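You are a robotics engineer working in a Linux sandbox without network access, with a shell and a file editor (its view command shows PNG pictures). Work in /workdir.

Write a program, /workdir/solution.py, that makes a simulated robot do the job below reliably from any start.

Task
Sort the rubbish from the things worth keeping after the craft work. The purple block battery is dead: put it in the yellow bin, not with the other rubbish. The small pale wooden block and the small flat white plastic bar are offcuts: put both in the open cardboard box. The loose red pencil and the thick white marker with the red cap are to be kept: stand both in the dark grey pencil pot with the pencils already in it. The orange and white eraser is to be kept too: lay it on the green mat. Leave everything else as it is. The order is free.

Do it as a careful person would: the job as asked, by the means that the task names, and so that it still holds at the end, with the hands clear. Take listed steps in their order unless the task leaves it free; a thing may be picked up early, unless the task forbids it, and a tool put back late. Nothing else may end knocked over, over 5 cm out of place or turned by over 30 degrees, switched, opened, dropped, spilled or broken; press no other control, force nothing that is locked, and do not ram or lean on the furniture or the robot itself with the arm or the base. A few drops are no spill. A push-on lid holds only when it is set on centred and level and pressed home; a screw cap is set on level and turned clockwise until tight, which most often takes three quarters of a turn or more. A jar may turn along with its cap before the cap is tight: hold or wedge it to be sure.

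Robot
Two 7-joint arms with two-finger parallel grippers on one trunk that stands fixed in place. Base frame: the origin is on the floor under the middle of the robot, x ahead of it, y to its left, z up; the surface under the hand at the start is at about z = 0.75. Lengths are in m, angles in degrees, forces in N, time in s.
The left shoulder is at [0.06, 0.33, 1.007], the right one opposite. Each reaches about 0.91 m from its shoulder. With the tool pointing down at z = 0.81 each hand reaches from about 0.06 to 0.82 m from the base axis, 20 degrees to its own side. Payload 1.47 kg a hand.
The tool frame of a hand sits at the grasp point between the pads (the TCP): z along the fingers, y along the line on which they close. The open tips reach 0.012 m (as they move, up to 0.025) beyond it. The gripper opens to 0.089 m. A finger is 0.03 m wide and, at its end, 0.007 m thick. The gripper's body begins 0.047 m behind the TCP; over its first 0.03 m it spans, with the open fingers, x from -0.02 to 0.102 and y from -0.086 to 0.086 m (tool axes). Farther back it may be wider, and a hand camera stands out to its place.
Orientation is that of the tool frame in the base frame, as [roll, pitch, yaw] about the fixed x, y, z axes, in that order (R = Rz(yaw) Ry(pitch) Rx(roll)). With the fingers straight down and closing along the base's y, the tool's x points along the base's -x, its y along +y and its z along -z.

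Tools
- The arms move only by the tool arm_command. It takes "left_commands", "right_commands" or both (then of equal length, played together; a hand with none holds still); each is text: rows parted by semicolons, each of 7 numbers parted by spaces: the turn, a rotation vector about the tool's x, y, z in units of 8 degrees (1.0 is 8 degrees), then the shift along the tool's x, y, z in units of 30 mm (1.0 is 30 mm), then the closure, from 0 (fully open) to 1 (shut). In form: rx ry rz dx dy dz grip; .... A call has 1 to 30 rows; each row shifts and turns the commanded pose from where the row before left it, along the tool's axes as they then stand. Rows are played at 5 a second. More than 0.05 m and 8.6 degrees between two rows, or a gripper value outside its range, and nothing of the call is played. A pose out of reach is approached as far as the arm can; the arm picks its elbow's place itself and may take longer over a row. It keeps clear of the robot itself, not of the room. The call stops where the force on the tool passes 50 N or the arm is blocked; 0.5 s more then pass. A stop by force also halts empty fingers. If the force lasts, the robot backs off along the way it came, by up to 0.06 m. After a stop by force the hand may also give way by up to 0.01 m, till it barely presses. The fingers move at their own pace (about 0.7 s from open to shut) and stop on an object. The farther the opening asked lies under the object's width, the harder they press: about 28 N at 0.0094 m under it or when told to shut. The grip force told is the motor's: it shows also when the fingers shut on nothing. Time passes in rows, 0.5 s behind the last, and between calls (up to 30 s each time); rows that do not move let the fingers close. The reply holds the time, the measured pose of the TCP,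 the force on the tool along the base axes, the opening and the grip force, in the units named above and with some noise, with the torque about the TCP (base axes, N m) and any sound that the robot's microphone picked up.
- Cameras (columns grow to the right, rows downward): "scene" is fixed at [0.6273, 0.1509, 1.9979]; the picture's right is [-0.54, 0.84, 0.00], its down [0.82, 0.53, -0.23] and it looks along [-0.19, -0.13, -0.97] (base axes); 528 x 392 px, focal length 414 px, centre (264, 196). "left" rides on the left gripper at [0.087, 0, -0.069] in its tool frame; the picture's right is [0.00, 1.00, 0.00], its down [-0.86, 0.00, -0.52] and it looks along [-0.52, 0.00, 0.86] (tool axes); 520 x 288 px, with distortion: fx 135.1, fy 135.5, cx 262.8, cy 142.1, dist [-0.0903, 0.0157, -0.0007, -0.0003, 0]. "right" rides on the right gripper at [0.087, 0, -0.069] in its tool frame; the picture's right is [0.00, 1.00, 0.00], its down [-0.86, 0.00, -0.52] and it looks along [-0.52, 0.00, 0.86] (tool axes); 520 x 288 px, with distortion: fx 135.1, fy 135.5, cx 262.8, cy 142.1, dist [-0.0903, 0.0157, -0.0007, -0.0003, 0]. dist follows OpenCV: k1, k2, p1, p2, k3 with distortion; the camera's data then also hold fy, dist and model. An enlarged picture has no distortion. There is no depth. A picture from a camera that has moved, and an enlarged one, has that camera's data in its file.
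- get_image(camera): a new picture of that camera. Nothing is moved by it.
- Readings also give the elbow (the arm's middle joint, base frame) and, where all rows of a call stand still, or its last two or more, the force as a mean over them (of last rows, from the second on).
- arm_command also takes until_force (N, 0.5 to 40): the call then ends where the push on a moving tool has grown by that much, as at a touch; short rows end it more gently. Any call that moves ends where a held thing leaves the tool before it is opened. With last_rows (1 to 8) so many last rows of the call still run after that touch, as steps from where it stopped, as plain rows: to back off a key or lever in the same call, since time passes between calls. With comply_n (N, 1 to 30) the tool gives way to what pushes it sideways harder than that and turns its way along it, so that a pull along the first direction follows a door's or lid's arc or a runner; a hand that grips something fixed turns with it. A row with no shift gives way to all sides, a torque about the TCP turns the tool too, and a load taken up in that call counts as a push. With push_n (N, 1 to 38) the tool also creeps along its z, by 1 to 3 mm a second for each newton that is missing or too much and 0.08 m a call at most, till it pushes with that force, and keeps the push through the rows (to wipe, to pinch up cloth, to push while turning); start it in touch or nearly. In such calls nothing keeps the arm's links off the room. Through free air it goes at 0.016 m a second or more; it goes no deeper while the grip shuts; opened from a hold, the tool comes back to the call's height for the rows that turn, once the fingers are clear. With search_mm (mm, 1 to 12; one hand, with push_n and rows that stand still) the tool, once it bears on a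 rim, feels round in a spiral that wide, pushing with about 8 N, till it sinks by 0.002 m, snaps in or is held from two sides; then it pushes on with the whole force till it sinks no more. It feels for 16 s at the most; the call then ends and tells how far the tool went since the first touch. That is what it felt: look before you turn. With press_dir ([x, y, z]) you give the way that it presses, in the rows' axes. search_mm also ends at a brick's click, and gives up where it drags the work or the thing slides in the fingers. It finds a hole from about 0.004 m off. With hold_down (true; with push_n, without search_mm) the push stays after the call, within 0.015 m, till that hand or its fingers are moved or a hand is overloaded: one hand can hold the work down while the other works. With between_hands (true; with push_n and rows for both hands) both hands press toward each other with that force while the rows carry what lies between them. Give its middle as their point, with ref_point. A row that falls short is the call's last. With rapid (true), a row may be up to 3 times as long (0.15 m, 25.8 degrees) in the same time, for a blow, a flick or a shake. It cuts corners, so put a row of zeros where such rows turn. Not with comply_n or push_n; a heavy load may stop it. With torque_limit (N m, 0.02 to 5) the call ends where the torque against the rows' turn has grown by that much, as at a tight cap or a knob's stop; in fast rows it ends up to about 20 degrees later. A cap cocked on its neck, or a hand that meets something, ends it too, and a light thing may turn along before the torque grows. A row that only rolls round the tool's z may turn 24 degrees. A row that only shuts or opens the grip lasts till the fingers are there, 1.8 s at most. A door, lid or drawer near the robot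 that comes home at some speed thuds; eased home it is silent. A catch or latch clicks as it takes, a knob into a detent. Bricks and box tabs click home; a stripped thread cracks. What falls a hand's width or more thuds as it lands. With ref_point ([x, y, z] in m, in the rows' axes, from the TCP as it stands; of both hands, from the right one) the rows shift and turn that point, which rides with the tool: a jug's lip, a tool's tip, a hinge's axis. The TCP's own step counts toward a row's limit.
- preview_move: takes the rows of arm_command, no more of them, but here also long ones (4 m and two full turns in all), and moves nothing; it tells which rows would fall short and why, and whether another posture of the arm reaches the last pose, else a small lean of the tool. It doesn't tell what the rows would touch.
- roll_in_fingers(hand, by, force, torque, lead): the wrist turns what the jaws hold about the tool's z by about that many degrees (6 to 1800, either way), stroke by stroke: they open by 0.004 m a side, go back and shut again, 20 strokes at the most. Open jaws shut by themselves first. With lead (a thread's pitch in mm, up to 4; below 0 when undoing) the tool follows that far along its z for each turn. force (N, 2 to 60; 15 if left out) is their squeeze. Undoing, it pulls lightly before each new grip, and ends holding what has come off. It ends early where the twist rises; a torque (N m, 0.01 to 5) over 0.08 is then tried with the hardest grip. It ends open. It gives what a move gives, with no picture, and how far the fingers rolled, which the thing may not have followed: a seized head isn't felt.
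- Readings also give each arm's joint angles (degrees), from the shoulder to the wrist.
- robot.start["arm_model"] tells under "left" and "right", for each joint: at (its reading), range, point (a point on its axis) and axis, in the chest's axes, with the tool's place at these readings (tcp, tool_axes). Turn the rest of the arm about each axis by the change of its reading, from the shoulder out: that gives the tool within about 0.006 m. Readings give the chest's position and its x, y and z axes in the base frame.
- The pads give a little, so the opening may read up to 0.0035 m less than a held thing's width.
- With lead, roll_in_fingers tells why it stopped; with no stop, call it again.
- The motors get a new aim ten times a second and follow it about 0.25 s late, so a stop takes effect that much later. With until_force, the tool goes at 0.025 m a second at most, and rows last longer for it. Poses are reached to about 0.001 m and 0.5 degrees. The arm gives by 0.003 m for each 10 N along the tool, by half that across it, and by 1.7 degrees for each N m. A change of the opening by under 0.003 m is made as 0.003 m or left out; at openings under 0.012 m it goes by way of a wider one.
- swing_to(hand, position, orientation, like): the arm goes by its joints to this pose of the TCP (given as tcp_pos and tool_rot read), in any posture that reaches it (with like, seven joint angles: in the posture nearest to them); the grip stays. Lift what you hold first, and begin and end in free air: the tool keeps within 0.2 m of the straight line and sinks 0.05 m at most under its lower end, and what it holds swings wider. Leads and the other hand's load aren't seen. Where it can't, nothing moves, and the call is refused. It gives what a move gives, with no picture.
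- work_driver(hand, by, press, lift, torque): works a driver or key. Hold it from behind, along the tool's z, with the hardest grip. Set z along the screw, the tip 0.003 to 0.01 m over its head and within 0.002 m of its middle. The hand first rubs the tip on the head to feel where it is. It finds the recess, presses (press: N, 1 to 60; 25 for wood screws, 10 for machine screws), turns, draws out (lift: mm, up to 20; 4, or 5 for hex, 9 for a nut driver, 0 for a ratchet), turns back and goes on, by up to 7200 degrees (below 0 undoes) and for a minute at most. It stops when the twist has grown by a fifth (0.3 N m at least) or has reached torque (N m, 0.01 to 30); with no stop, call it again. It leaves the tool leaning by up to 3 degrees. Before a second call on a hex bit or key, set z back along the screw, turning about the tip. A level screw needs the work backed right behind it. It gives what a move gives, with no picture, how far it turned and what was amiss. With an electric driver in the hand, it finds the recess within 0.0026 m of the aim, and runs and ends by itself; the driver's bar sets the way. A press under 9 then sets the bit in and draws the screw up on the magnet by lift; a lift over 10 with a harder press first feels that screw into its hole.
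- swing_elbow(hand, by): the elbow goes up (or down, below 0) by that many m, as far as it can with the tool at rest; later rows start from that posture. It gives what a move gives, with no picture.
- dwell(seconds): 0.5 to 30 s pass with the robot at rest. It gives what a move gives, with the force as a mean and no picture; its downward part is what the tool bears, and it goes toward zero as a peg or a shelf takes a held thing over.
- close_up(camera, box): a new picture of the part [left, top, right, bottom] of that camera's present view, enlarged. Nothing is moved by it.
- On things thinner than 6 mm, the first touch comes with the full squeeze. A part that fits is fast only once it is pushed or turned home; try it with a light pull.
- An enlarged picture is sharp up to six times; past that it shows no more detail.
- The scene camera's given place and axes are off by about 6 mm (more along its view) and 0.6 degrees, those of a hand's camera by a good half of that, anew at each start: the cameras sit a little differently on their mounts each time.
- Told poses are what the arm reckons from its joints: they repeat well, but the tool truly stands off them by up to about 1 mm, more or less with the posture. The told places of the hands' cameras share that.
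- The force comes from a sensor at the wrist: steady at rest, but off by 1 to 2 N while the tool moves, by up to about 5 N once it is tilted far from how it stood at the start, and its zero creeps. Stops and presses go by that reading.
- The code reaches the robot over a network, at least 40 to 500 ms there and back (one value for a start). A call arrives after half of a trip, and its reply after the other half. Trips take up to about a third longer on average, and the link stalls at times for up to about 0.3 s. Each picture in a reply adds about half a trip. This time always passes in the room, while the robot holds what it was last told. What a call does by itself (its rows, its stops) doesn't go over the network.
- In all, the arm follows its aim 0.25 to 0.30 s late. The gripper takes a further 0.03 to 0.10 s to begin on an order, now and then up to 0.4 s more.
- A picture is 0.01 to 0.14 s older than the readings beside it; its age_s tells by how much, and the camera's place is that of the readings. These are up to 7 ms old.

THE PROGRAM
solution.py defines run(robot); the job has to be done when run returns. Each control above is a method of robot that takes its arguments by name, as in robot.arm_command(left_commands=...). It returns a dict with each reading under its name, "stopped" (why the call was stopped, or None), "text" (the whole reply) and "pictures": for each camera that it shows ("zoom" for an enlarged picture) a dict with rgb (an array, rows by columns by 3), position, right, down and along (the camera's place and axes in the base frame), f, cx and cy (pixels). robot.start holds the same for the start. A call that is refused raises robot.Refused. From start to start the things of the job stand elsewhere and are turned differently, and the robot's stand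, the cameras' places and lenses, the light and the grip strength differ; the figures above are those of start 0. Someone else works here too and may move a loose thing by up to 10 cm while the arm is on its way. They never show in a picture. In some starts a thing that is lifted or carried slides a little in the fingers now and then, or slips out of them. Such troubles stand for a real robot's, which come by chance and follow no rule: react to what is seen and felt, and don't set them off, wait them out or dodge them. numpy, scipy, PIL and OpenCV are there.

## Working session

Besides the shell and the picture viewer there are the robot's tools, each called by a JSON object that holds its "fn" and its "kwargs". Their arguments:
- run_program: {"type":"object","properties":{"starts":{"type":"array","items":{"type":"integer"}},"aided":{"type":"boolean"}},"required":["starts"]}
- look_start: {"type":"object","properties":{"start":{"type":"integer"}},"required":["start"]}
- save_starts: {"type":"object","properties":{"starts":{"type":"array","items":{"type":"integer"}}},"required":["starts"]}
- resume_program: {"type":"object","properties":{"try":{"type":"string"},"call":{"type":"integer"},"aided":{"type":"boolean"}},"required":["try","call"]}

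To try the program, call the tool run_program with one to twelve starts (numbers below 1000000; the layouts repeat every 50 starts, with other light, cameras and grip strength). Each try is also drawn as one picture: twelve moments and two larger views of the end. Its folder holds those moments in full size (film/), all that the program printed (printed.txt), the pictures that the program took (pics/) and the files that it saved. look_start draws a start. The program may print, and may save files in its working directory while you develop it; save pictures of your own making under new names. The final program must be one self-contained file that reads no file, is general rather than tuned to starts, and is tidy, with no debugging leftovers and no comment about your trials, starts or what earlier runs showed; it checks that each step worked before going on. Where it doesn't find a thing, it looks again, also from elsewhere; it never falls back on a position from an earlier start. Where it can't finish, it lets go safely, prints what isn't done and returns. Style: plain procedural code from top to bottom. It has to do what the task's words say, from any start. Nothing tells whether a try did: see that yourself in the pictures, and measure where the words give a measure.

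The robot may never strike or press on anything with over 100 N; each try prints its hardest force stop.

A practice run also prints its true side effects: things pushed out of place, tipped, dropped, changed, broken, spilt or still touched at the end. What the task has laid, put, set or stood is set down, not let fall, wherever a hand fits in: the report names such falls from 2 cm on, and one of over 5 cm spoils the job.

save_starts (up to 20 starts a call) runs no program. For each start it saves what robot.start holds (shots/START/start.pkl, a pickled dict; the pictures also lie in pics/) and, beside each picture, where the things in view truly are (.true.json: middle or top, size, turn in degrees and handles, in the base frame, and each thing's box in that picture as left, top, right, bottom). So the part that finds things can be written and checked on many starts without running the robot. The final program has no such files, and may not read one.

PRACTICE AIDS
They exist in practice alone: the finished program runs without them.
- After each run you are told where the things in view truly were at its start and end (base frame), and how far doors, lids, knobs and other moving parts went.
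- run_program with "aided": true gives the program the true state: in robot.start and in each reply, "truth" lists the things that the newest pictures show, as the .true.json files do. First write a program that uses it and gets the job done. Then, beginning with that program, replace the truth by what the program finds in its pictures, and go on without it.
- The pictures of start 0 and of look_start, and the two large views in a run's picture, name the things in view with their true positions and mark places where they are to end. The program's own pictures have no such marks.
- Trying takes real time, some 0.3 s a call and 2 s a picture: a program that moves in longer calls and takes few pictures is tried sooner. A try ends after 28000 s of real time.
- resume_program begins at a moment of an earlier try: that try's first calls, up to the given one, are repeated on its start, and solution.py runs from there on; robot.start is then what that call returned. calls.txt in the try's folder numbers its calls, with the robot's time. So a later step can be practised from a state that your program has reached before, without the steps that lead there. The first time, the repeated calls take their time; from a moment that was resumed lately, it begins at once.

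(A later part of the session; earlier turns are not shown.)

```bash
cd /workdir && wc -l p_*.py && cat p_head.py p_pic.py
```

```text
   55 p_aid.py
  288 p_det.py
   53 p_dev.py
   24 p_drop.py
   71 p_head.py
  489 p_job.py
  244 p_move.py
  165 p_pic.py
  212 p_see.py
   12 p_tmp.py
 1613 total
"""Sort the craft table: battery to the bin, offcuts to the box, pens to the pot, eraser to the mat.

A pose is [x, y, z, yaw, tilt, roll] in m and degrees: the tool points down, is turned by yaw, and
is leant by tilt about the line on which its fingers close and by roll across it. A place is [x, y, yaw].
"""
import cv2
import numpy as np
from scipy.optimize import least_squares, minimize
from scipy.spatial.transform import Rotation

TABLE = 0.75
FLOOR = TABLE + 0.003
HIGH = TABLE + 0.25
SIDE = {'left': 1, 'right': -1}
HOME = {'battery': 'bin', 'bar': 'box', 'block': 'box', 'eraser': 'mat', 'marker': 'pot', 'pencil': 'pot'}
HOVER = {'bin': 0.98, 'box': 0.99, 'pot': 1.05, 'mat': 0.95, 'table': 0.98}
PEN_HOLD = {'marker': 0.058, 'pencil': 0.048}
PEN_TILTS = (55, 45)
WORK_AREA = (0.2, 0.72, -0.42, 0.38)
FULL_WIDTH = 0.089
POT_INSIDE, POT_HEIGHT = 0.0325, 0.095
CONTAINERS = {'bin': ((0.145, 0.23), (0.15, 0.235), 0.125), 'box': ((0.21, 0.25), (0.18, 0.22), 0.14)}

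arms = {}
cameras = {}
things = {}
room = {}


def turn(vector):
    return cv2.Rodrigues(np.asarray(vector, float))[0]


def turn_between(a, b):
    return cv2.Rodrigues(a.T @ b)[0].ravel()


def heading(yaw):
    return np.array([np.cos(np.radians(yaw)), np.sin(np.radians(yaw)), 0])


def nearest_turn(yaw, near, period=360):
    return near + (yaw - near + period / 2) % period - period / 2


def frame(pose):
    yaw, tilt, roll = np.radians(pose[3:])
    return turn([0, 0, yaw]) @ turn([0, np.pi + tilt, 0]) @ turn([roll, 0, 0])


def placed(points, place):
    """Points of a thing's own frame (z from the table) in the base frame."""
    return np.asarray(points) @ turn([0, 0, np.radians(place[2])]).T + [place[0], place[1], TABLE]


def raised(pose, by):
    return pose + [0, 0, by, 0, 0, 0]


def around(place, reach):
    return place[0] - reach, place[0] + reach, place[1] - reach, place[1] + reach


def within(points, area):
    return (points[..., 0] > area[0]) & (points[..., 0] < area[1]) & (points[..., 1] > area[2]) & (points[..., 1] < area[3])


def apart(a, b):
    return np.hypot(a[..., 0] - b[..., 0], a[..., 1] - b[..., 1])


# ---------------------------------------------------------------- pictures

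def grid(x0, x1, y0, y1, step, z):
    x, y = np.meshgrid(np.arange(x0, x1, step), np.arange(y0, y1, step), indexing='ij')
    return np.dstack([x, y, np.full_like(x, z)])


def blur(image, sigma):
    return cv2.GaussianBlur(image, (0, 0), sigma)


def ramp(values, low, high):
    return np.clip((values - low) / (high - low), 0, 1).astype(np.float32)


def mounted(picture, fix):
    """The picture with its camera's place and axes put right by a shift and a turn."""
    axes = np.column_stack([picture['right'], picture['down'], picture['along']])
    return dict(picture, eye=picture['position'] + axes @ fix[:3], axes=axes @ turn(fix[3:]))


def project(picture, points):
    rays = (points - picture['eye']) @ picture['axes']
    return rays[..., :2] / np.maximum(rays[..., 2:], 1e-3) * picture['f'] + [picture['cx'], picture['cy']]


def on_level(picture, pixels, z):
    flat = (pixels - [picture['cx'], picture['cy']]) / picture['f']
    rays = np.concatenate([flat, np.ones_like(flat[..., :1])], -1) @ picture['axes'].T
    return picture['eye'] + rays * (z - picture['eye'][2]) / rays[..., 2:]


def inside(picture, pixels):
    return ((pixels > 1) & (pixels < np.array(picture['rgb'].shape[1::-1]) - 2)).all(-1)


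def sample(image, pixels):
    pixels = pixels.astype(np.float32)
    parts = np.array_split(pixels, len(pixels) // 30000 + 1)
    return np.concatenate([cv2.remap(image, part, None, cv2.INTER_LINEAR, borderMode=cv2.BORDER_REPLICATE) for part in parts])


def flatten(pictures, points):
    """The colours at a grid of points, each from the first picture that shows it, and where one does."""
    rgb, seen = np.zeros(points.shape, np.float32), np.zeros(points.shape[:2], bool)
    for picture in pictures:
        pixels = project(picture, points)
        new = inside(picture, pixels) & ~seen
        rgb[new] = sample(picture['rgb'], pixels)[new]
        seen |= new
    return rgb, seen


def pixels_now(robot, camera, points):
    """Where the camera's own, unenlarged picture shows the points at present."""
    lens = robot.start['pictures'][camera]
    axes, eye = np.column_stack([lens['right'], lens['down'], lens['along']]), lens['position']
    if camera in arms:
        spin = arms[camera]['axes'] @ Rotation.from_euler('xyz', robot.start[camera + '_tool_rot'], degrees=True).as_matrix().T
        axes, eye = spin @ axes, arms[camera]['pose'][:3] + spin @ (eye - robot.start[camera + '_tcp_pos'])
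    rays = (points - eye) @ axes
    rays = np.clip(rays[:, :2] / np.maximum(rays[:, 2:], 1e-3), -1.8, 1.8)
    squared = (rays ** 2).sum(1, keepdims=True)
    k1, k2 = lens.get('dist', [0, 0])[:2]
    pixels = rays * (1 + k1 * squared + k2 * squared ** 2) * lens['f'] + [lens['cx'], lens['cy']]
    return np.clip(pixels, 0, lens['rgb'].shape[1::-1])


def enlarged(robot, camera, low, high):
    picture = robot.close_up(camera=camera, box=[int(value) for value in (*low, *high)])['pictures']['zoom']
    return mounted(dict(picture, camera=camera), cameras[camera]['fix'])


def shoot(robot, camera, points):
    """A list with one enlarged picture of the points, empty if the camera doesn't face them."""
    pixels = pixels_now(robot, camera, points)
    low, high = pixels.min(0), pixels.max(0)
    return [enlarged(robot, camera, low, high)] if (high - low).min() > 12 else []


def scene_tiles(robot, area):
    """Enlarged pictures of the scene camera that cover the area, and its whole view."""
    lens = robot.start['pictures']['scene']
    size = np.array(lens['rgb'].shape[1::-1])
    tile = size * min(1, lens['f'] / 950)
    pixels = pixels_now(robot, 'scene', grid(*area, 0.02, TABLE).reshape(-1, 3))
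    low, high = pixels.min(0), pixels.max(0)
    counts = np.ceil((high - low) / tile).astype(int)
    low = np.minimum(low, size - tile)
    starts = [np.linspace(low[k], max(low[k], high[k] - tile[k]), counts[k]) for k in (0, 1)]
    corners = [np.array([left, top]) for left in starts[0] for top in starts[1]]
    return [enlarged(robot, 'scene', corner, corner + tile) for corner in corners
            if ((pixels > corner) & (pixels < corner + tile)).all(1).any()] + [enlarged(robot, 'scene', (0, 0), size)]


def chroma(rgb):
    """Lightness, redness and blueness on a log scale."""
    log = np.log(rgb.astype(np.float32) + 8)
    return log.mean(-1), log[..., 0] - log[..., 1], log[..., 2] - log[..., 1]


def wood_colour(pictures):
    _, red, blue = chroma(np.vstack([picture['rgb'].reshape(-1, 3)[::7] for picture in pictures]))
    wood = (red > 0.03) & (red < 0.45) & (blue < -0.08) & (blue > -0.6)
    return np.median(red[wood]), np.median(blue[wood])


def grain(pictures, points):
    """The fine pattern of the table's wood at a grid of points, and where there is wood."""
    rgb, seen = flatten(pictures, points)
    log = np.log(blur(rgb, 1.0) + 8)
    warm = (log[..., 0] - log[..., 2] > 0.15) & (log[..., 0] > log[..., 1]) & seen
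    even = np.abs(log - np.log(cv2.medianBlur(rgb.astype(np.uint8), 31) + 8.0)).max(2) < 0.25
    wood = cv2.erode((warm & even).astype(np.uint8), np.ones((5, 5))).astype(np.float32)
    grey = log.mean(2)
    return ((grey - blur(grey * wood, 4) / (blur(wood, 4) + 1e-6)) * wood).astype(np.float32), wood


def grain_matches(reference, picture, points, reach, half=24):
    """Pairs of points: where the picture, and where the reference, shows the same patch of wood."""
    pattern, wood = grain([picture], points)
    pairs, margin = [], reach + half
    for i in range(margin, points.shape[0] - margin, 20):
        for j in range(margin, points.shape[1] - margin, 20):
            window = np.s_[i - half:i + half + 1, j - half:j + half + 1]
            if wood[window].mean() < 0.85:
                continue
            match = cv2.matchTemplate(reference[i - margin:i + margin + 1, j - margin:j + margin + 1],
                                      pattern[window], cv2.TM_CCOEFF_NORMED)
            a, b = np.unravel_index(match.argmax(), match.shape)
            if match[a, b] > 0.45 and min(a, b) > 0 and max(a, b) < 2 * reach:
                fine = [(v[0] - v[2]) / (2 * (v[0] + v[2] - 2 * v[1]) - 1e-9) for v in (match[a - 1:a + 2, b], match[a, b - 1:b + 2])]
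                pairs.append([points[i, j], points[i, j] + 0.001 * np.array([a - reach + fine[0], b - reach + fine[1], 0])])
    return np.array(pairs).reshape(-1, 2, 3)


def fit_mounts(tiles, views):
    """Find how the cameras sit on their mounts: all must show the table's grain at the same places.

    Each view also has a small fix of its own, for what the arm's true pose is off its reading.
    """
    points, names = grid(0.18, 0.70, -0.36, 0.36, 0.001, TABLE), ['scene', 'left', 'right']
    spread = np.repeat([[0.008, 0.01]] + [[0.004, 0.006]] * 2 + [[0.0004, 0.0008]] * len(views), 3, 1).ravel()

    def fixed(k, fixes):
        rows = fixes.reshape(-1, 6)
        return mounted(views[k], rows[names.index(views[k]['camera'])] + rows[3 + k])

    def misfit(fixes):
        misses = np.concatenate([on_level(fixed(k, fixes), own, TABLE) - on_level(mounted(tiles[0], fixes[:6]), other, TABLE)
                                 for k, (own, other) in enumerate(links)])[:, :2].ravel() / tolerance
        return np.r_[np.sign(misses) * np.sqrt(np.log1p(misses ** 2)), fixes / spread]

    fixes = np.zeros(len(spread))
    for reach, tolerance in ((34, 0.003), (4, 0.0006)):
        reference, links = grain([mounted(tile, fixes[:6]) for tile in tiles], points)[0], []
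        for k in range(len(views)):
            pairs = grain_matches(reference, fixed(k, fixes), points, reach)
            links.append((project(fixed(k, fixes), pairs[:, 0]), project(mounted(tiles[0], fixes[:6]), pairs[:, 1])))
        fixes = least_squares(misfit, fixes, x_scale=spread).x
    LOG('cal', [len(link[1]) for link in links], np.median(np.abs(misfit(fixes))) * tolerance)
    for name, fix in zip(names, fixes.reshape(-1, 6)):
        cameras[name] = dict(fix=fix, wood=wood_colour([picture for picture in tiles + views if picture['camera'] == name]))
```

```bash
cd /workdir && cat p_det.py
```

```text
# ---------------------------------------------------------------- finding things in pictures

def top_view(pictures, area, step=0.001):
    """The pictures laid flat on the table's plane, with a map for each kind of colour."""
    eye, wood = pictures[0]['eye'], cameras[pictures[0]['camera']]['wood']
    points = grid(*area, step, TABLE)
    rgb, seen = flatten(pictures, points)
    beyond = points[..., 0] < room['edge']

    def filtered(image, how, size):
        return cv2.morphologyEx(image, how, np.ones((round(size / step / 2) * 2 + 1,) * 2))

    light, red, blue = chroma(blur(rgb, 0.6))
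    red, blue = red - wood[0], blue - wood[1]
    green = ramp(red, -0.45, -0.8) * ramp(blue, 0.5, 0.35)
    yellow = ramp(blue, -0.25, -0.45) * ramp(np.abs(red), 0.25, 0.15)
    plastic = filtered(yellow, cv2.MORPH_OPEN, 0.014)
    brown = ramp(np.abs(red), 0.22, 0.13) * ramp(np.abs(blue), 0.22, 0.12)
    grey = ramp(blue, 0.08, 0.18) * ramp(red, 0.03, -0.06) * ramp(red, -0.5, -0.35)
    fine = light - blur(light, 0.004 / step)
    every = round(0.004 / step)
    ground = (seen & (green + brown + plastic > 0.5))[::every, ::every].astype(np.float32)
    level = (light + 0.3 * green)[::every, ::every]
    filled = np.where(ground > 0, level, (blur(level * ground, 6) + 1e-3 * np.median(level)) / (blur(ground, 6) + 1e-3))
    shade = cv2.medianBlur(np.clip(filled * 40, 0, 255).astype(np.uint8), 19).astype(np.float32) / 40
    broad = filtered(np.where(brown > 0.3, blur(light, 0.001 / step), 9), cv2.MORPH_OPEN, 0.028)
    narrow, light = light - broad, light - cv2.resize(blur(shade, 1.5), light.shape[::-1])
    purple = ramp(red, -0.05, 0.08) * ramp(blue - 0.2 * red - 0.1 * ramp(light, -0.25, 0), 0.15, 0.28)
    slate = grey * ramp(light, 0.05, -0.15)
    maps = dict(green=green, yellow=yellow, plastic=plastic, lacquer=yellow - plastic, brown=brown,
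                white=grey * ramp(light, 0.22, 0.44),
                slate=slate, stray_slate=slate * ~beyond,
                cool=ramp(blue, 0.17, 0.26) * (1 - green) * ~beyond,
                metal=grey * ramp(light, -0.15, 0.3),
                pale=brown * np.maximum(ramp(light, 0.12, 0.32), ramp(narrow, 0.15, 0.3) * ramp(light, -0.35, -0.15)),
                dark=ramp(light, -0.35, -0.7),
                red=filtered(ramp(red + 0.55 * blue, 0.08, 0.24) * ramp(blue, -0.02, 0.08) * ramp(light, -1.0, -0.7), cv2.MORPH_CLOSE, 0.005),
                orange=filtered(ramp(red, -0.15, -0.08) * ramp(blue, 0.23, 0.15) * ramp(light + red - np.minimum(blue, 0), 0.12, 0.28)
                                * ramp(red - 0.25 * np.minimum(blue, 0), 0.75, 0.6), cv2.MORPH_CLOSE, 0.006),
                purple=purple, purplish=filtered(ramp(blur(purple, 0.001 / step), 0.1, 0.4), cv2.MORPH_DILATE, 0.05),
                bare=np.maximum(brown * ramp(light, 0.33, 0.25) * ramp(light, -0.7, -0.5), green),
                ground=np.maximum.reduce([brown, green, plastic, beyond]),
                peak=ramp(filtered(light, cv2.MORPH_TOPHAT, 0.008), 0.04, 0.14),
                ridge=ramp(fine, -0.03, 0.09), groove=ramp(fine, 0.03, -0.07))
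    return dict({key: value * seen for key, value in maps.items()}, rgb=rgb, seen=seen, step=step, eye=eye,
                axes=np.array([[0.0, 1, 0], [1, 0, 0], [0, 0, -1]]), f=(eye[2] - TABLE) / step,
                cx=(eye[1] - area[2]) / step, cy=(eye[0] - area[0]) / step, L=light, U=red, V=blue)


def patch(x0, x1, y0, y1, z, count=24):
    """Points spread evenly over a level rectangle."""
    along, across = (np.arange(count) + 0.5) / count, (np.arange(count) * 0.618034 % 1 * (count - 1) + 0.5) / count
    a, b = (along, across) if x1 - x0 >= y1 - y0 else (across, along)
    return np.column_stack([x0 + a * (x1 - x0), y0 + b * (y1 - y0), np.full(count, z)])


def ring(radius, z, count=48):
    angles = np.arange(count) * 2 * np.pi / count
    return np.column_stack([radius * np.cos(angles), radius * np.sin(angles), np.full(count, z)])


def corners(name):
    """The corners of a container's foot and rim."""
    foot, rim, height = CONTAINERS[name]
    return np.vstack([outline(*foot, 0, 1), outline(*rim, height, 1)])


def face(colour, x0, x1, width, z, ends=(0, 1), rim=0.004, slack=0.001):
    """Terms for a top face that has the colour in both its halves, while beside each of its sides, at the top or the foot, there is none."""
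    inner, outer, middle = width / 2 - slack, width / 2 + slack, (x0 + x1) / 2
    halves = [patch(a, b, -inner, inner, z) for a, b in ((x0 + slack, middle), (middle, x1 - slack))]
    round_it = [patch(x0, x1, y, y + rim, z) for y in (outer, -outer - rim)]
    round_it += [patch(x, x + rim, -inner, inner, z) for x in np.array([x0 - slack - rim, x1 + slack])[list(ends)]]
    return [(colour, points, 1) for points in halves] + [(colour, np.array([points, points * [1, 1, 0]]), -0.8) for points in round_it]


# For each thing, the ways it may lie: its size so, and terms (colour, points, weight; below 0 for "not this colour").
LOOKS = {
    'bar': [((0.06, width, height), face('white', -0.03, 0.03, width, height)) for width, height in ((0.016, 0.005), (0.005, 0.016))],
    'block': [((0.06, width, height), face('pale', -0.03, 0.03, width, height)
               + [('lacquer', patch(-0.03, 0.03, y, y + 0.008, 0.004), -0.7) for y in (-0.02, 0.012)]) for width, height in ((0.018, 0.009), (0.009, 0.018))],
    'eraser': [((0.062, width, height), face('white', 0.0085, 0.031, width, height)
                + face('orange', -0.0295, 0.0085, width + 0.001, height, ends=(0,))) for width, height in ((0.022, 0.012), (0.012, 0.022))],
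    'marker': [((0.135, 0.018, 0.018), face('red', 0.021, 0.068, 0.018, 0.01, ends=(1,), rim=0.006)
                + face('white', -0.06, 0.018, 0.017, 0.01))],
    'pencil': [((0.138, 0.008, 0.007), face('red', -0.069, 0.0525, 0.008, 0.004)
                + [('ground', patch(-0.07, 0.07, y, y + 0.004, 0), 0.8) for y in (-0.014, 0.01)]
                + [('peak', patch(0.056, 0.061, -0.001, 0.001, 0.004, 6), 0.5),
                   ('groove', patch(0.065, 0.068, -0.0004, 0.0004, 0.004, 4), 0.25)])],
    'battery': [((0.026, 0.018, 0.049),
                 [('slate', np.vstack([patch(-0.012, 0.012, y - 0.0015, y + 0.0015, 0.046, 12) for y in (0.0062, -0.0062)]
                                      + [patch(x - 0.001, x + 0.001, -0.005, 0.005, 0.046, 5) for x in (-0.0115, 0, 0.0115)]), 1)]
                 + [('metal', ring(0.0018, 0.048, 6) + [x, 0, 0], 1) for x in (0.0064, -0.0064)]
                 + [('stray_slate', patch(x, x + 0.005, -0.008, 0.008, 0.046, 12), -0.6) for x in (-0.022, 0.017)]
                 + [('lacquer', patch(-0.02, 0.02, y, y + 0.007, 0.046), -0.9) for y in (-0.019, 0.012)]
                 + [('ground', ring(0.032, 0.046, 16), 0.6), ('purplish', ring(0, 0.046, 1), 0.35)])]
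    + [((0.049, width, height), face('cool', -0.023, 0.023, width, height) + [('purple', patch(-0.015, 0.015, -0.008, 0.008, height), 0.85)])
       for width, height in ((0.026, 0.018), (0.018, 0.026))],
    'pot': [((0.072, 0.072, 0.095), [('dark', np.vstack([ring(radius, 0.095, 16) for radius in (0.012, 0.022, 0.028)]), 1),
                                     ('ridge', ring(0.035, 0.095), 0.9), ('groove', ring(0.031, 0.095), 0.9),
                                     ('ground', ring(0.075, 0, 24), 0.9)])],
}
# Where a pen's red begins (+1) or ends (-1), along it from its middle.
RED_EDGES = {'marker': ((-0.06, -1), (0.0205, 1), (0.068, -1)), 'pencil': ((-0.069, 1),)}
LEAST_RATING = {'bar': 0.6, 'block': 0.5, 'eraser': 0.4, 'marker': 0.2, 'pencil': 0.28, 'battery': 0.35, 'pot': 0.13, 'box': 0.22, 'bin': 0.35}


def rate(view, terms, places, floor=0.0):
    """How well the view fits the terms at each place, from 0 to 1. Places that sink to the floor are given up."""
    total = np.ones(len(places), np.float32)
    spots = ((places[:, 0] - view['eye'][0]) * 1j + places[:, 1] - view['eye'][1]).astype(np.complex64)
    spins = np.exp(-1j * np.radians(places[:, 2])).astype(np.complex64)
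    for colour, points, weight in terms:
        alive = np.flatnonzero(total > floor)
        if len(alive):
            x, y, z = points.reshape(-1, 3).T
            offsets, gain = (x * 1j + y).astype(np.complex64), (view['f'] / (view['eye'][2] - TABLE - z)).astype(np.float32)
            pixels = (spots[alive, None] + spins[alive, None] * offsets) * gain + np.complex64(view['cx'] + 1j * view['cy'])
            found = sample(view[colour], pixels.view(np.float32).reshape(len(alive), -1, 2))
            share = found.reshape(len(alive), -1, points.shape[-2]).mean(2).min(1)
            total[alive] *= 1 - weight * (1 - share) if weight > 0 else 1 + weight * share
    return total


def best_fits(view, size, terms, area):
    """The places within the area where the terms fit best, each with its rating."""
    step, turn_step = (0.004 if size[1] > 0.1 else 0.002), (3 if size[0] > 0.1 else 8)
    colour, points, _ = terms[0]
    anchor = points.mean(0)
    spots = grid(*area, step, TABLE + anchor[2])
    spots = spots[sample(blur(view[colour], 0.002 / view['step']), project(view, spots)) > 0.2]
    yaws = np.arange(0, 1 if size[0] == size[1] else 360 if size[0] > 0.061 and size[1] < 0.1 else 180, turn_step)
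    shifts = np.column_stack([anchor[0] * np.cos(np.radians(yaws)), anchor[0] * np.sin(np.radians(yaws)), -yaws])
    places = (spots[:, None] * [1, 1, 0] - shifts).reshape(-1, 3)
    if not len(places):
        return []
    ratings = np.concatenate([rate(view, terms, part, 0.015) for part in np.array_split(places, len(places) // 60000 + 1)])
    cube = np.stack(np.meshgrid(*[np.linspace(-1, 1, 5)] * 3), -1).reshape(-1, 3) * [step, step, turn_step]
    fits = []
    for _ in range(5):
        place = places[ratings.argmax()]
        ratings[(apart(places, place) < 0.012) & (np.abs(nearest_turn(places[:, 2] - place[2], 0)) < 20)] = 0
        for scale in (1, 1, 1, 0.7, 0.4):
            near = rate(view, terms, place + scale * cube)
            place = place + scale * np.average(cube, 0, (near / (near.max() + 1e-9)) ** 20 + 1e-9)
        fits.append((float(near.max()), place))
    return fits


def fit_bin(view):
    """The bin's place, from the yellow outline that its eight corners make, and how well that fits."""
    blobs = cv2.findContours((view['plastic'] > 0.5).astype(np.uint8), cv2.RETR_EXTERNAL, cv2.CHAIN_APPROX_SIMPLE)[0]
    if not blobs:
        return []
    filled = cv2.fillConvexPoly(np.zeros_like(view['yellow']), cv2.convexHull(max(blobs, key=cv2.contourArea)), 1)
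    soft = blur(np.maximum(view['yellow'], cv2.erode(filled, np.ones((round(0.012 / view['step']),) * 2))), 0.0015 / view['step'])

    def misfit(place):
        hull = cv2.convexHull(project(view, placed(corners('bin'), place)).astype(np.float32))[:, 0]
        edges = np.roll(hull, -1, 0) - hull
        points = hull[:, None] + edges[:, None] * np.linspace(0.03, 0.97, 30)[:, None]
        outward = (edges[:, ::-1] * [1, -1] / np.linalg.norm(edges, axis=1)[:, None])[:, None] / view['step']
        fit = sum(sample(soft, points - depth * outward) - sample(soft, points + depth * outward) for depth in (0.002, 0.006, 0.015))
        return -np.average(fit.mean(1), weights=np.linalg.norm(edges, axis=1)) / 3

    middle = on_level(view, np.argwhere(filled).mean(0)[::-1], TABLE + 0.08)
    spots = grid(*around(middle, 0.031), 0.015, 0).reshape(-1, 3)
    starts = sorted((spot + [0, 0, yaw] for spot in spots for yaw in range(0, 180, 10)), key=misfit)[:4]
    fits = [minimize(misfit, start, method='Nelder-Mead',
                     options=dict(initial_simplex=start + np.diag([0, 0.01, 0.01, 6])[:, 1:], xatol=0.01, fatol=1e-4)) for start in starts]
    return [(-fit.fun, fit.x) for fit in fits]


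def fit_box(view, area, step=0.0015):
    """The box's place, from the four straight edges between its lit rim and the shade inside, and how well they fit."""
    middle = np.array([area[0] + area[1], area[2] + area[3]]) / 2
    reach = np.hypot(area[1] - area[0], area[3] - area[2]) / 2 + 0.12
    points = grid(-reach, reach, -reach, reach, step, 0.14)
    light = blur(chroma(view['rgb'])[0], 0.0008 / view['step'])

    def fit(yaw):
        spots = placed(points, [*middle, yaw])
        pixels = project(view, spots)
        turned = sample(light, pixels)
        rating = cv2.blur(sample(view['brown'], pixels), (130, 100)) * within(spots, area)
        for axis, half, window in ((0, 0.081, (125, 1)), (1, 0.1015, (1, 99))):
            rise = cv2.blur(np.clip(np.roll(turned, -1, axis) - np.roll(turned, 1, axis), -0.25, 0.25), window)
            for side in (-1, 1):
                outward = side * np.roll(rise, -side * round(half / step), axis)
                rating *= ramp(np.maximum(outward, -0.4 * outward), -0.005, 0.18) ** 0.5
        return float(rating.max()), np.r_[spots.reshape(-1, 3)[rating.argmax(), :2], yaw]

    yaw = max((fit(yaw) for yaw in range(0, 180, 3)), key=lambda found: found[0])[1][2]
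    return [fit(yaw + more) for more in range(-2, 3)]


def fit_rim(views, place):
    """The pot's place, from its rim in several views."""
    for step in (0.001, 0.0003):
        places = grid(*around(place, 10 * step), step, 0).reshape(-1, 3)
        place = places[np.prod([rate(view, LOOKS['pot'][0][1], places) for view in views], axis=0).argmax()]
    return place


def pen_axes(lines):
    """Lines are x and y at the pot's floor and at its rim. Returns their points at the rim and their directions."""
    feet, rims = np.insert(lines[:, :2], 2, FLOOR, 1), np.insert(lines[:, 2:], 2, TABLE + POT_HEIGHT, 1)
    return rims, (rims - feet) / np.linalg.norm(rims - feet, axis=1)[:, None]


def pen_contrast(pictures, lines, radius):
    """How clearly a pen of the radius and of one colour shows along each line, where no other pen was found."""
    rims, axes = pen_axes(lines)
    points = (rims[:, None] + axes[:, None] * np.linspace(-0.008 if radius < 0.005 else 0.005, 0.035, 10)[:, None]).astype(np.float32)
    contrasts, colours = [], []
    for picture in pictures:
        side = np.cross(axes, rims - picture['eye'])
        middle = project(picture, points)
        outward = project(picture, points + radius * (side / np.linalg.norm(side, axis=1)[:, None])[:, None]) - middle
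        bands = np.array([sample(picture['tones'], middle + share * outward)
                          for share in (0.5, -0.5, 1 + 0.0015 / radius, -1 - 0.0015 / radius)])
        free = 1.001 - bands[:2, ..., 3].max(0)
        own = (bands[:2, ..., :3].mean(0) * free[..., None]).sum(1) / free.sum(1)[:, None]
        unlike = np.minimum(np.linalg.norm(bands[..., :3] - own[:, None], axis=3) + 0.08 * bands[..., 3], 0.5)
        contrasts.append(((unlike[2:].min(0) - unlike[:2].mean(0)) * free).mean(1))
        colours.append(own[:, 1:])
    return np.mean(contrasts, 0) + 0.5 * np.min(contrasts, 0) - 0.5 * np.linalg.norm(np.std(colours, 0), axis=1)


def pencil_point(pictures, rim, axis):
    """Where, near the line, the pictures show a dark point on a pale cone."""
    across = np.cross(axis, [1, 0, 0])
    offsets = grid(-0.005, 0.0051, -0.005, 0.0051, 0.0007, 0).reshape(-1, 3)[:, :2] @ [across, np.cross(axis, across)]
    points = rim + np.arange(0.025, 0.09, 0.001)[:, None, None] * axis + offsets
    rating = -25 * np.linalg.norm(offsets, axis=1)
    for picture in pictures:
        light = picture['tones'][..., 0]
        rating = rating + np.clip(sample(blur(light, 3) - light, project(picture, points)), -0.1, 0.25)
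        rating = rating + 0.3 * np.clip(sample(light, project(picture, points - 0.007 * axis)) - sample(light, project(picture, points)), -0.5, 0.4)
    return points.reshape(-1, 3)[rating.argmax()] + 0.005 * axis


def find_pens(pictures, place):
    """The pens in the pot, the clearest first, each as foot, top and radius."""
    pictures = [dict(picture, tones=np.dstack([*chroma(blur(picture['rgb'], 0.7)), picture['rgb'][..., 0]]) * np.float32([0.7, 1, 1, 0]))
                for picture in pictures]
    cube = np.stack(np.meshgrid(*[[-1, 0, 1]] * 4), -1).reshape(-1, 4) * [0.002, 0.002, 0.001, 0.001]
    likely, pens = {}, []
    for radius in (0.0095, 0.0036):
        reach = POT_INSIDE - radius
        feet = np.vstack([ring(reach * share, 0, int(30 * share) + 1) for share in (1, 0.75, 0.45, 0)])[:, :2]
        rims = np.vstack([ring(reach * share, 0, int(72 * share) + 1) for share in np.arange(1, 0, -0.1)])[:, :2]
        lines = np.column_stack([np.repeat(feet, len(rims), 0), np.tile(rims, (len(feet), 1))]) + np.tile(place[:2], 2)
        likely[radius] = lines[np.argsort(-pen_contrast(pictures, lines, radius))[:4000]]
    for _ in range(12):
        fits = []
        for radius, lines in likely.items():
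            line = lines[pen_contrast(pictures, lines, radius).argmax()]
            for scale in (1, 1, 0.5, 0.5, 0.25):
                near = pen_contrast(pictures, line + scale * cube, radius)
                line = line + scale * cube[near.argmax()]
            fits.append((near.max() - (0.1 if radius > 0.005 else 0), radius, line))
        rating, radius, line = max(fits, key=lambda fit: fit[0])
        if rating < 0.09:
            break
        (rim,), (axis,) = pen_axes(line[None])
        foot = np.r_[line[:2], FLOOR]
        top = foot + 0.135 * axis if radius > 0.005 else pencil_point(pictures, rim, axis)
        leaning = axis[2] < 0.955
        if rating > (0.11 if leaning else 0.24 if radius < 0.005 else 0.17):
            pens.append((rim + (rim - top) * (rim[2] - FLOOR) / (top[2] - rim[2]), top, radius))
        for picture in pictures:
            ends = project(picture, np.array([rim - 0.035 * axis, top - radius * axis])).astype(int).tolist()
            width = 2 * radius * picture['f'] / ((rim + 0.02 * axis - picture['eye']) @ picture['axes'][:, 2])
            picture['tones'][cv2.line(np.zeros(picture['rgb'].shape[:2], np.uint8), *ends, 1, round(width)) > 0, 3] = 1
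    return pens


def locate(view, name, area):
    """All fits of the thing within the area, the best first. Only a thing that was picked up may have tipped over."""
    if name in CONTAINERS:
        found = [dict(rating=rating, place=place) for rating, place in (fit_bin(view) if name == 'bin' else fit_box(view, area))]
    else:
        found = [dict(rating=rating, place=place, size=size)
                 for size, terms in LOOKS[name][:None if name in room['origins'] else 1] for rating, place in best_fits(view, size, terms, area)]
    return sorted(found, key=lambda thing: -thing['rating'])
```

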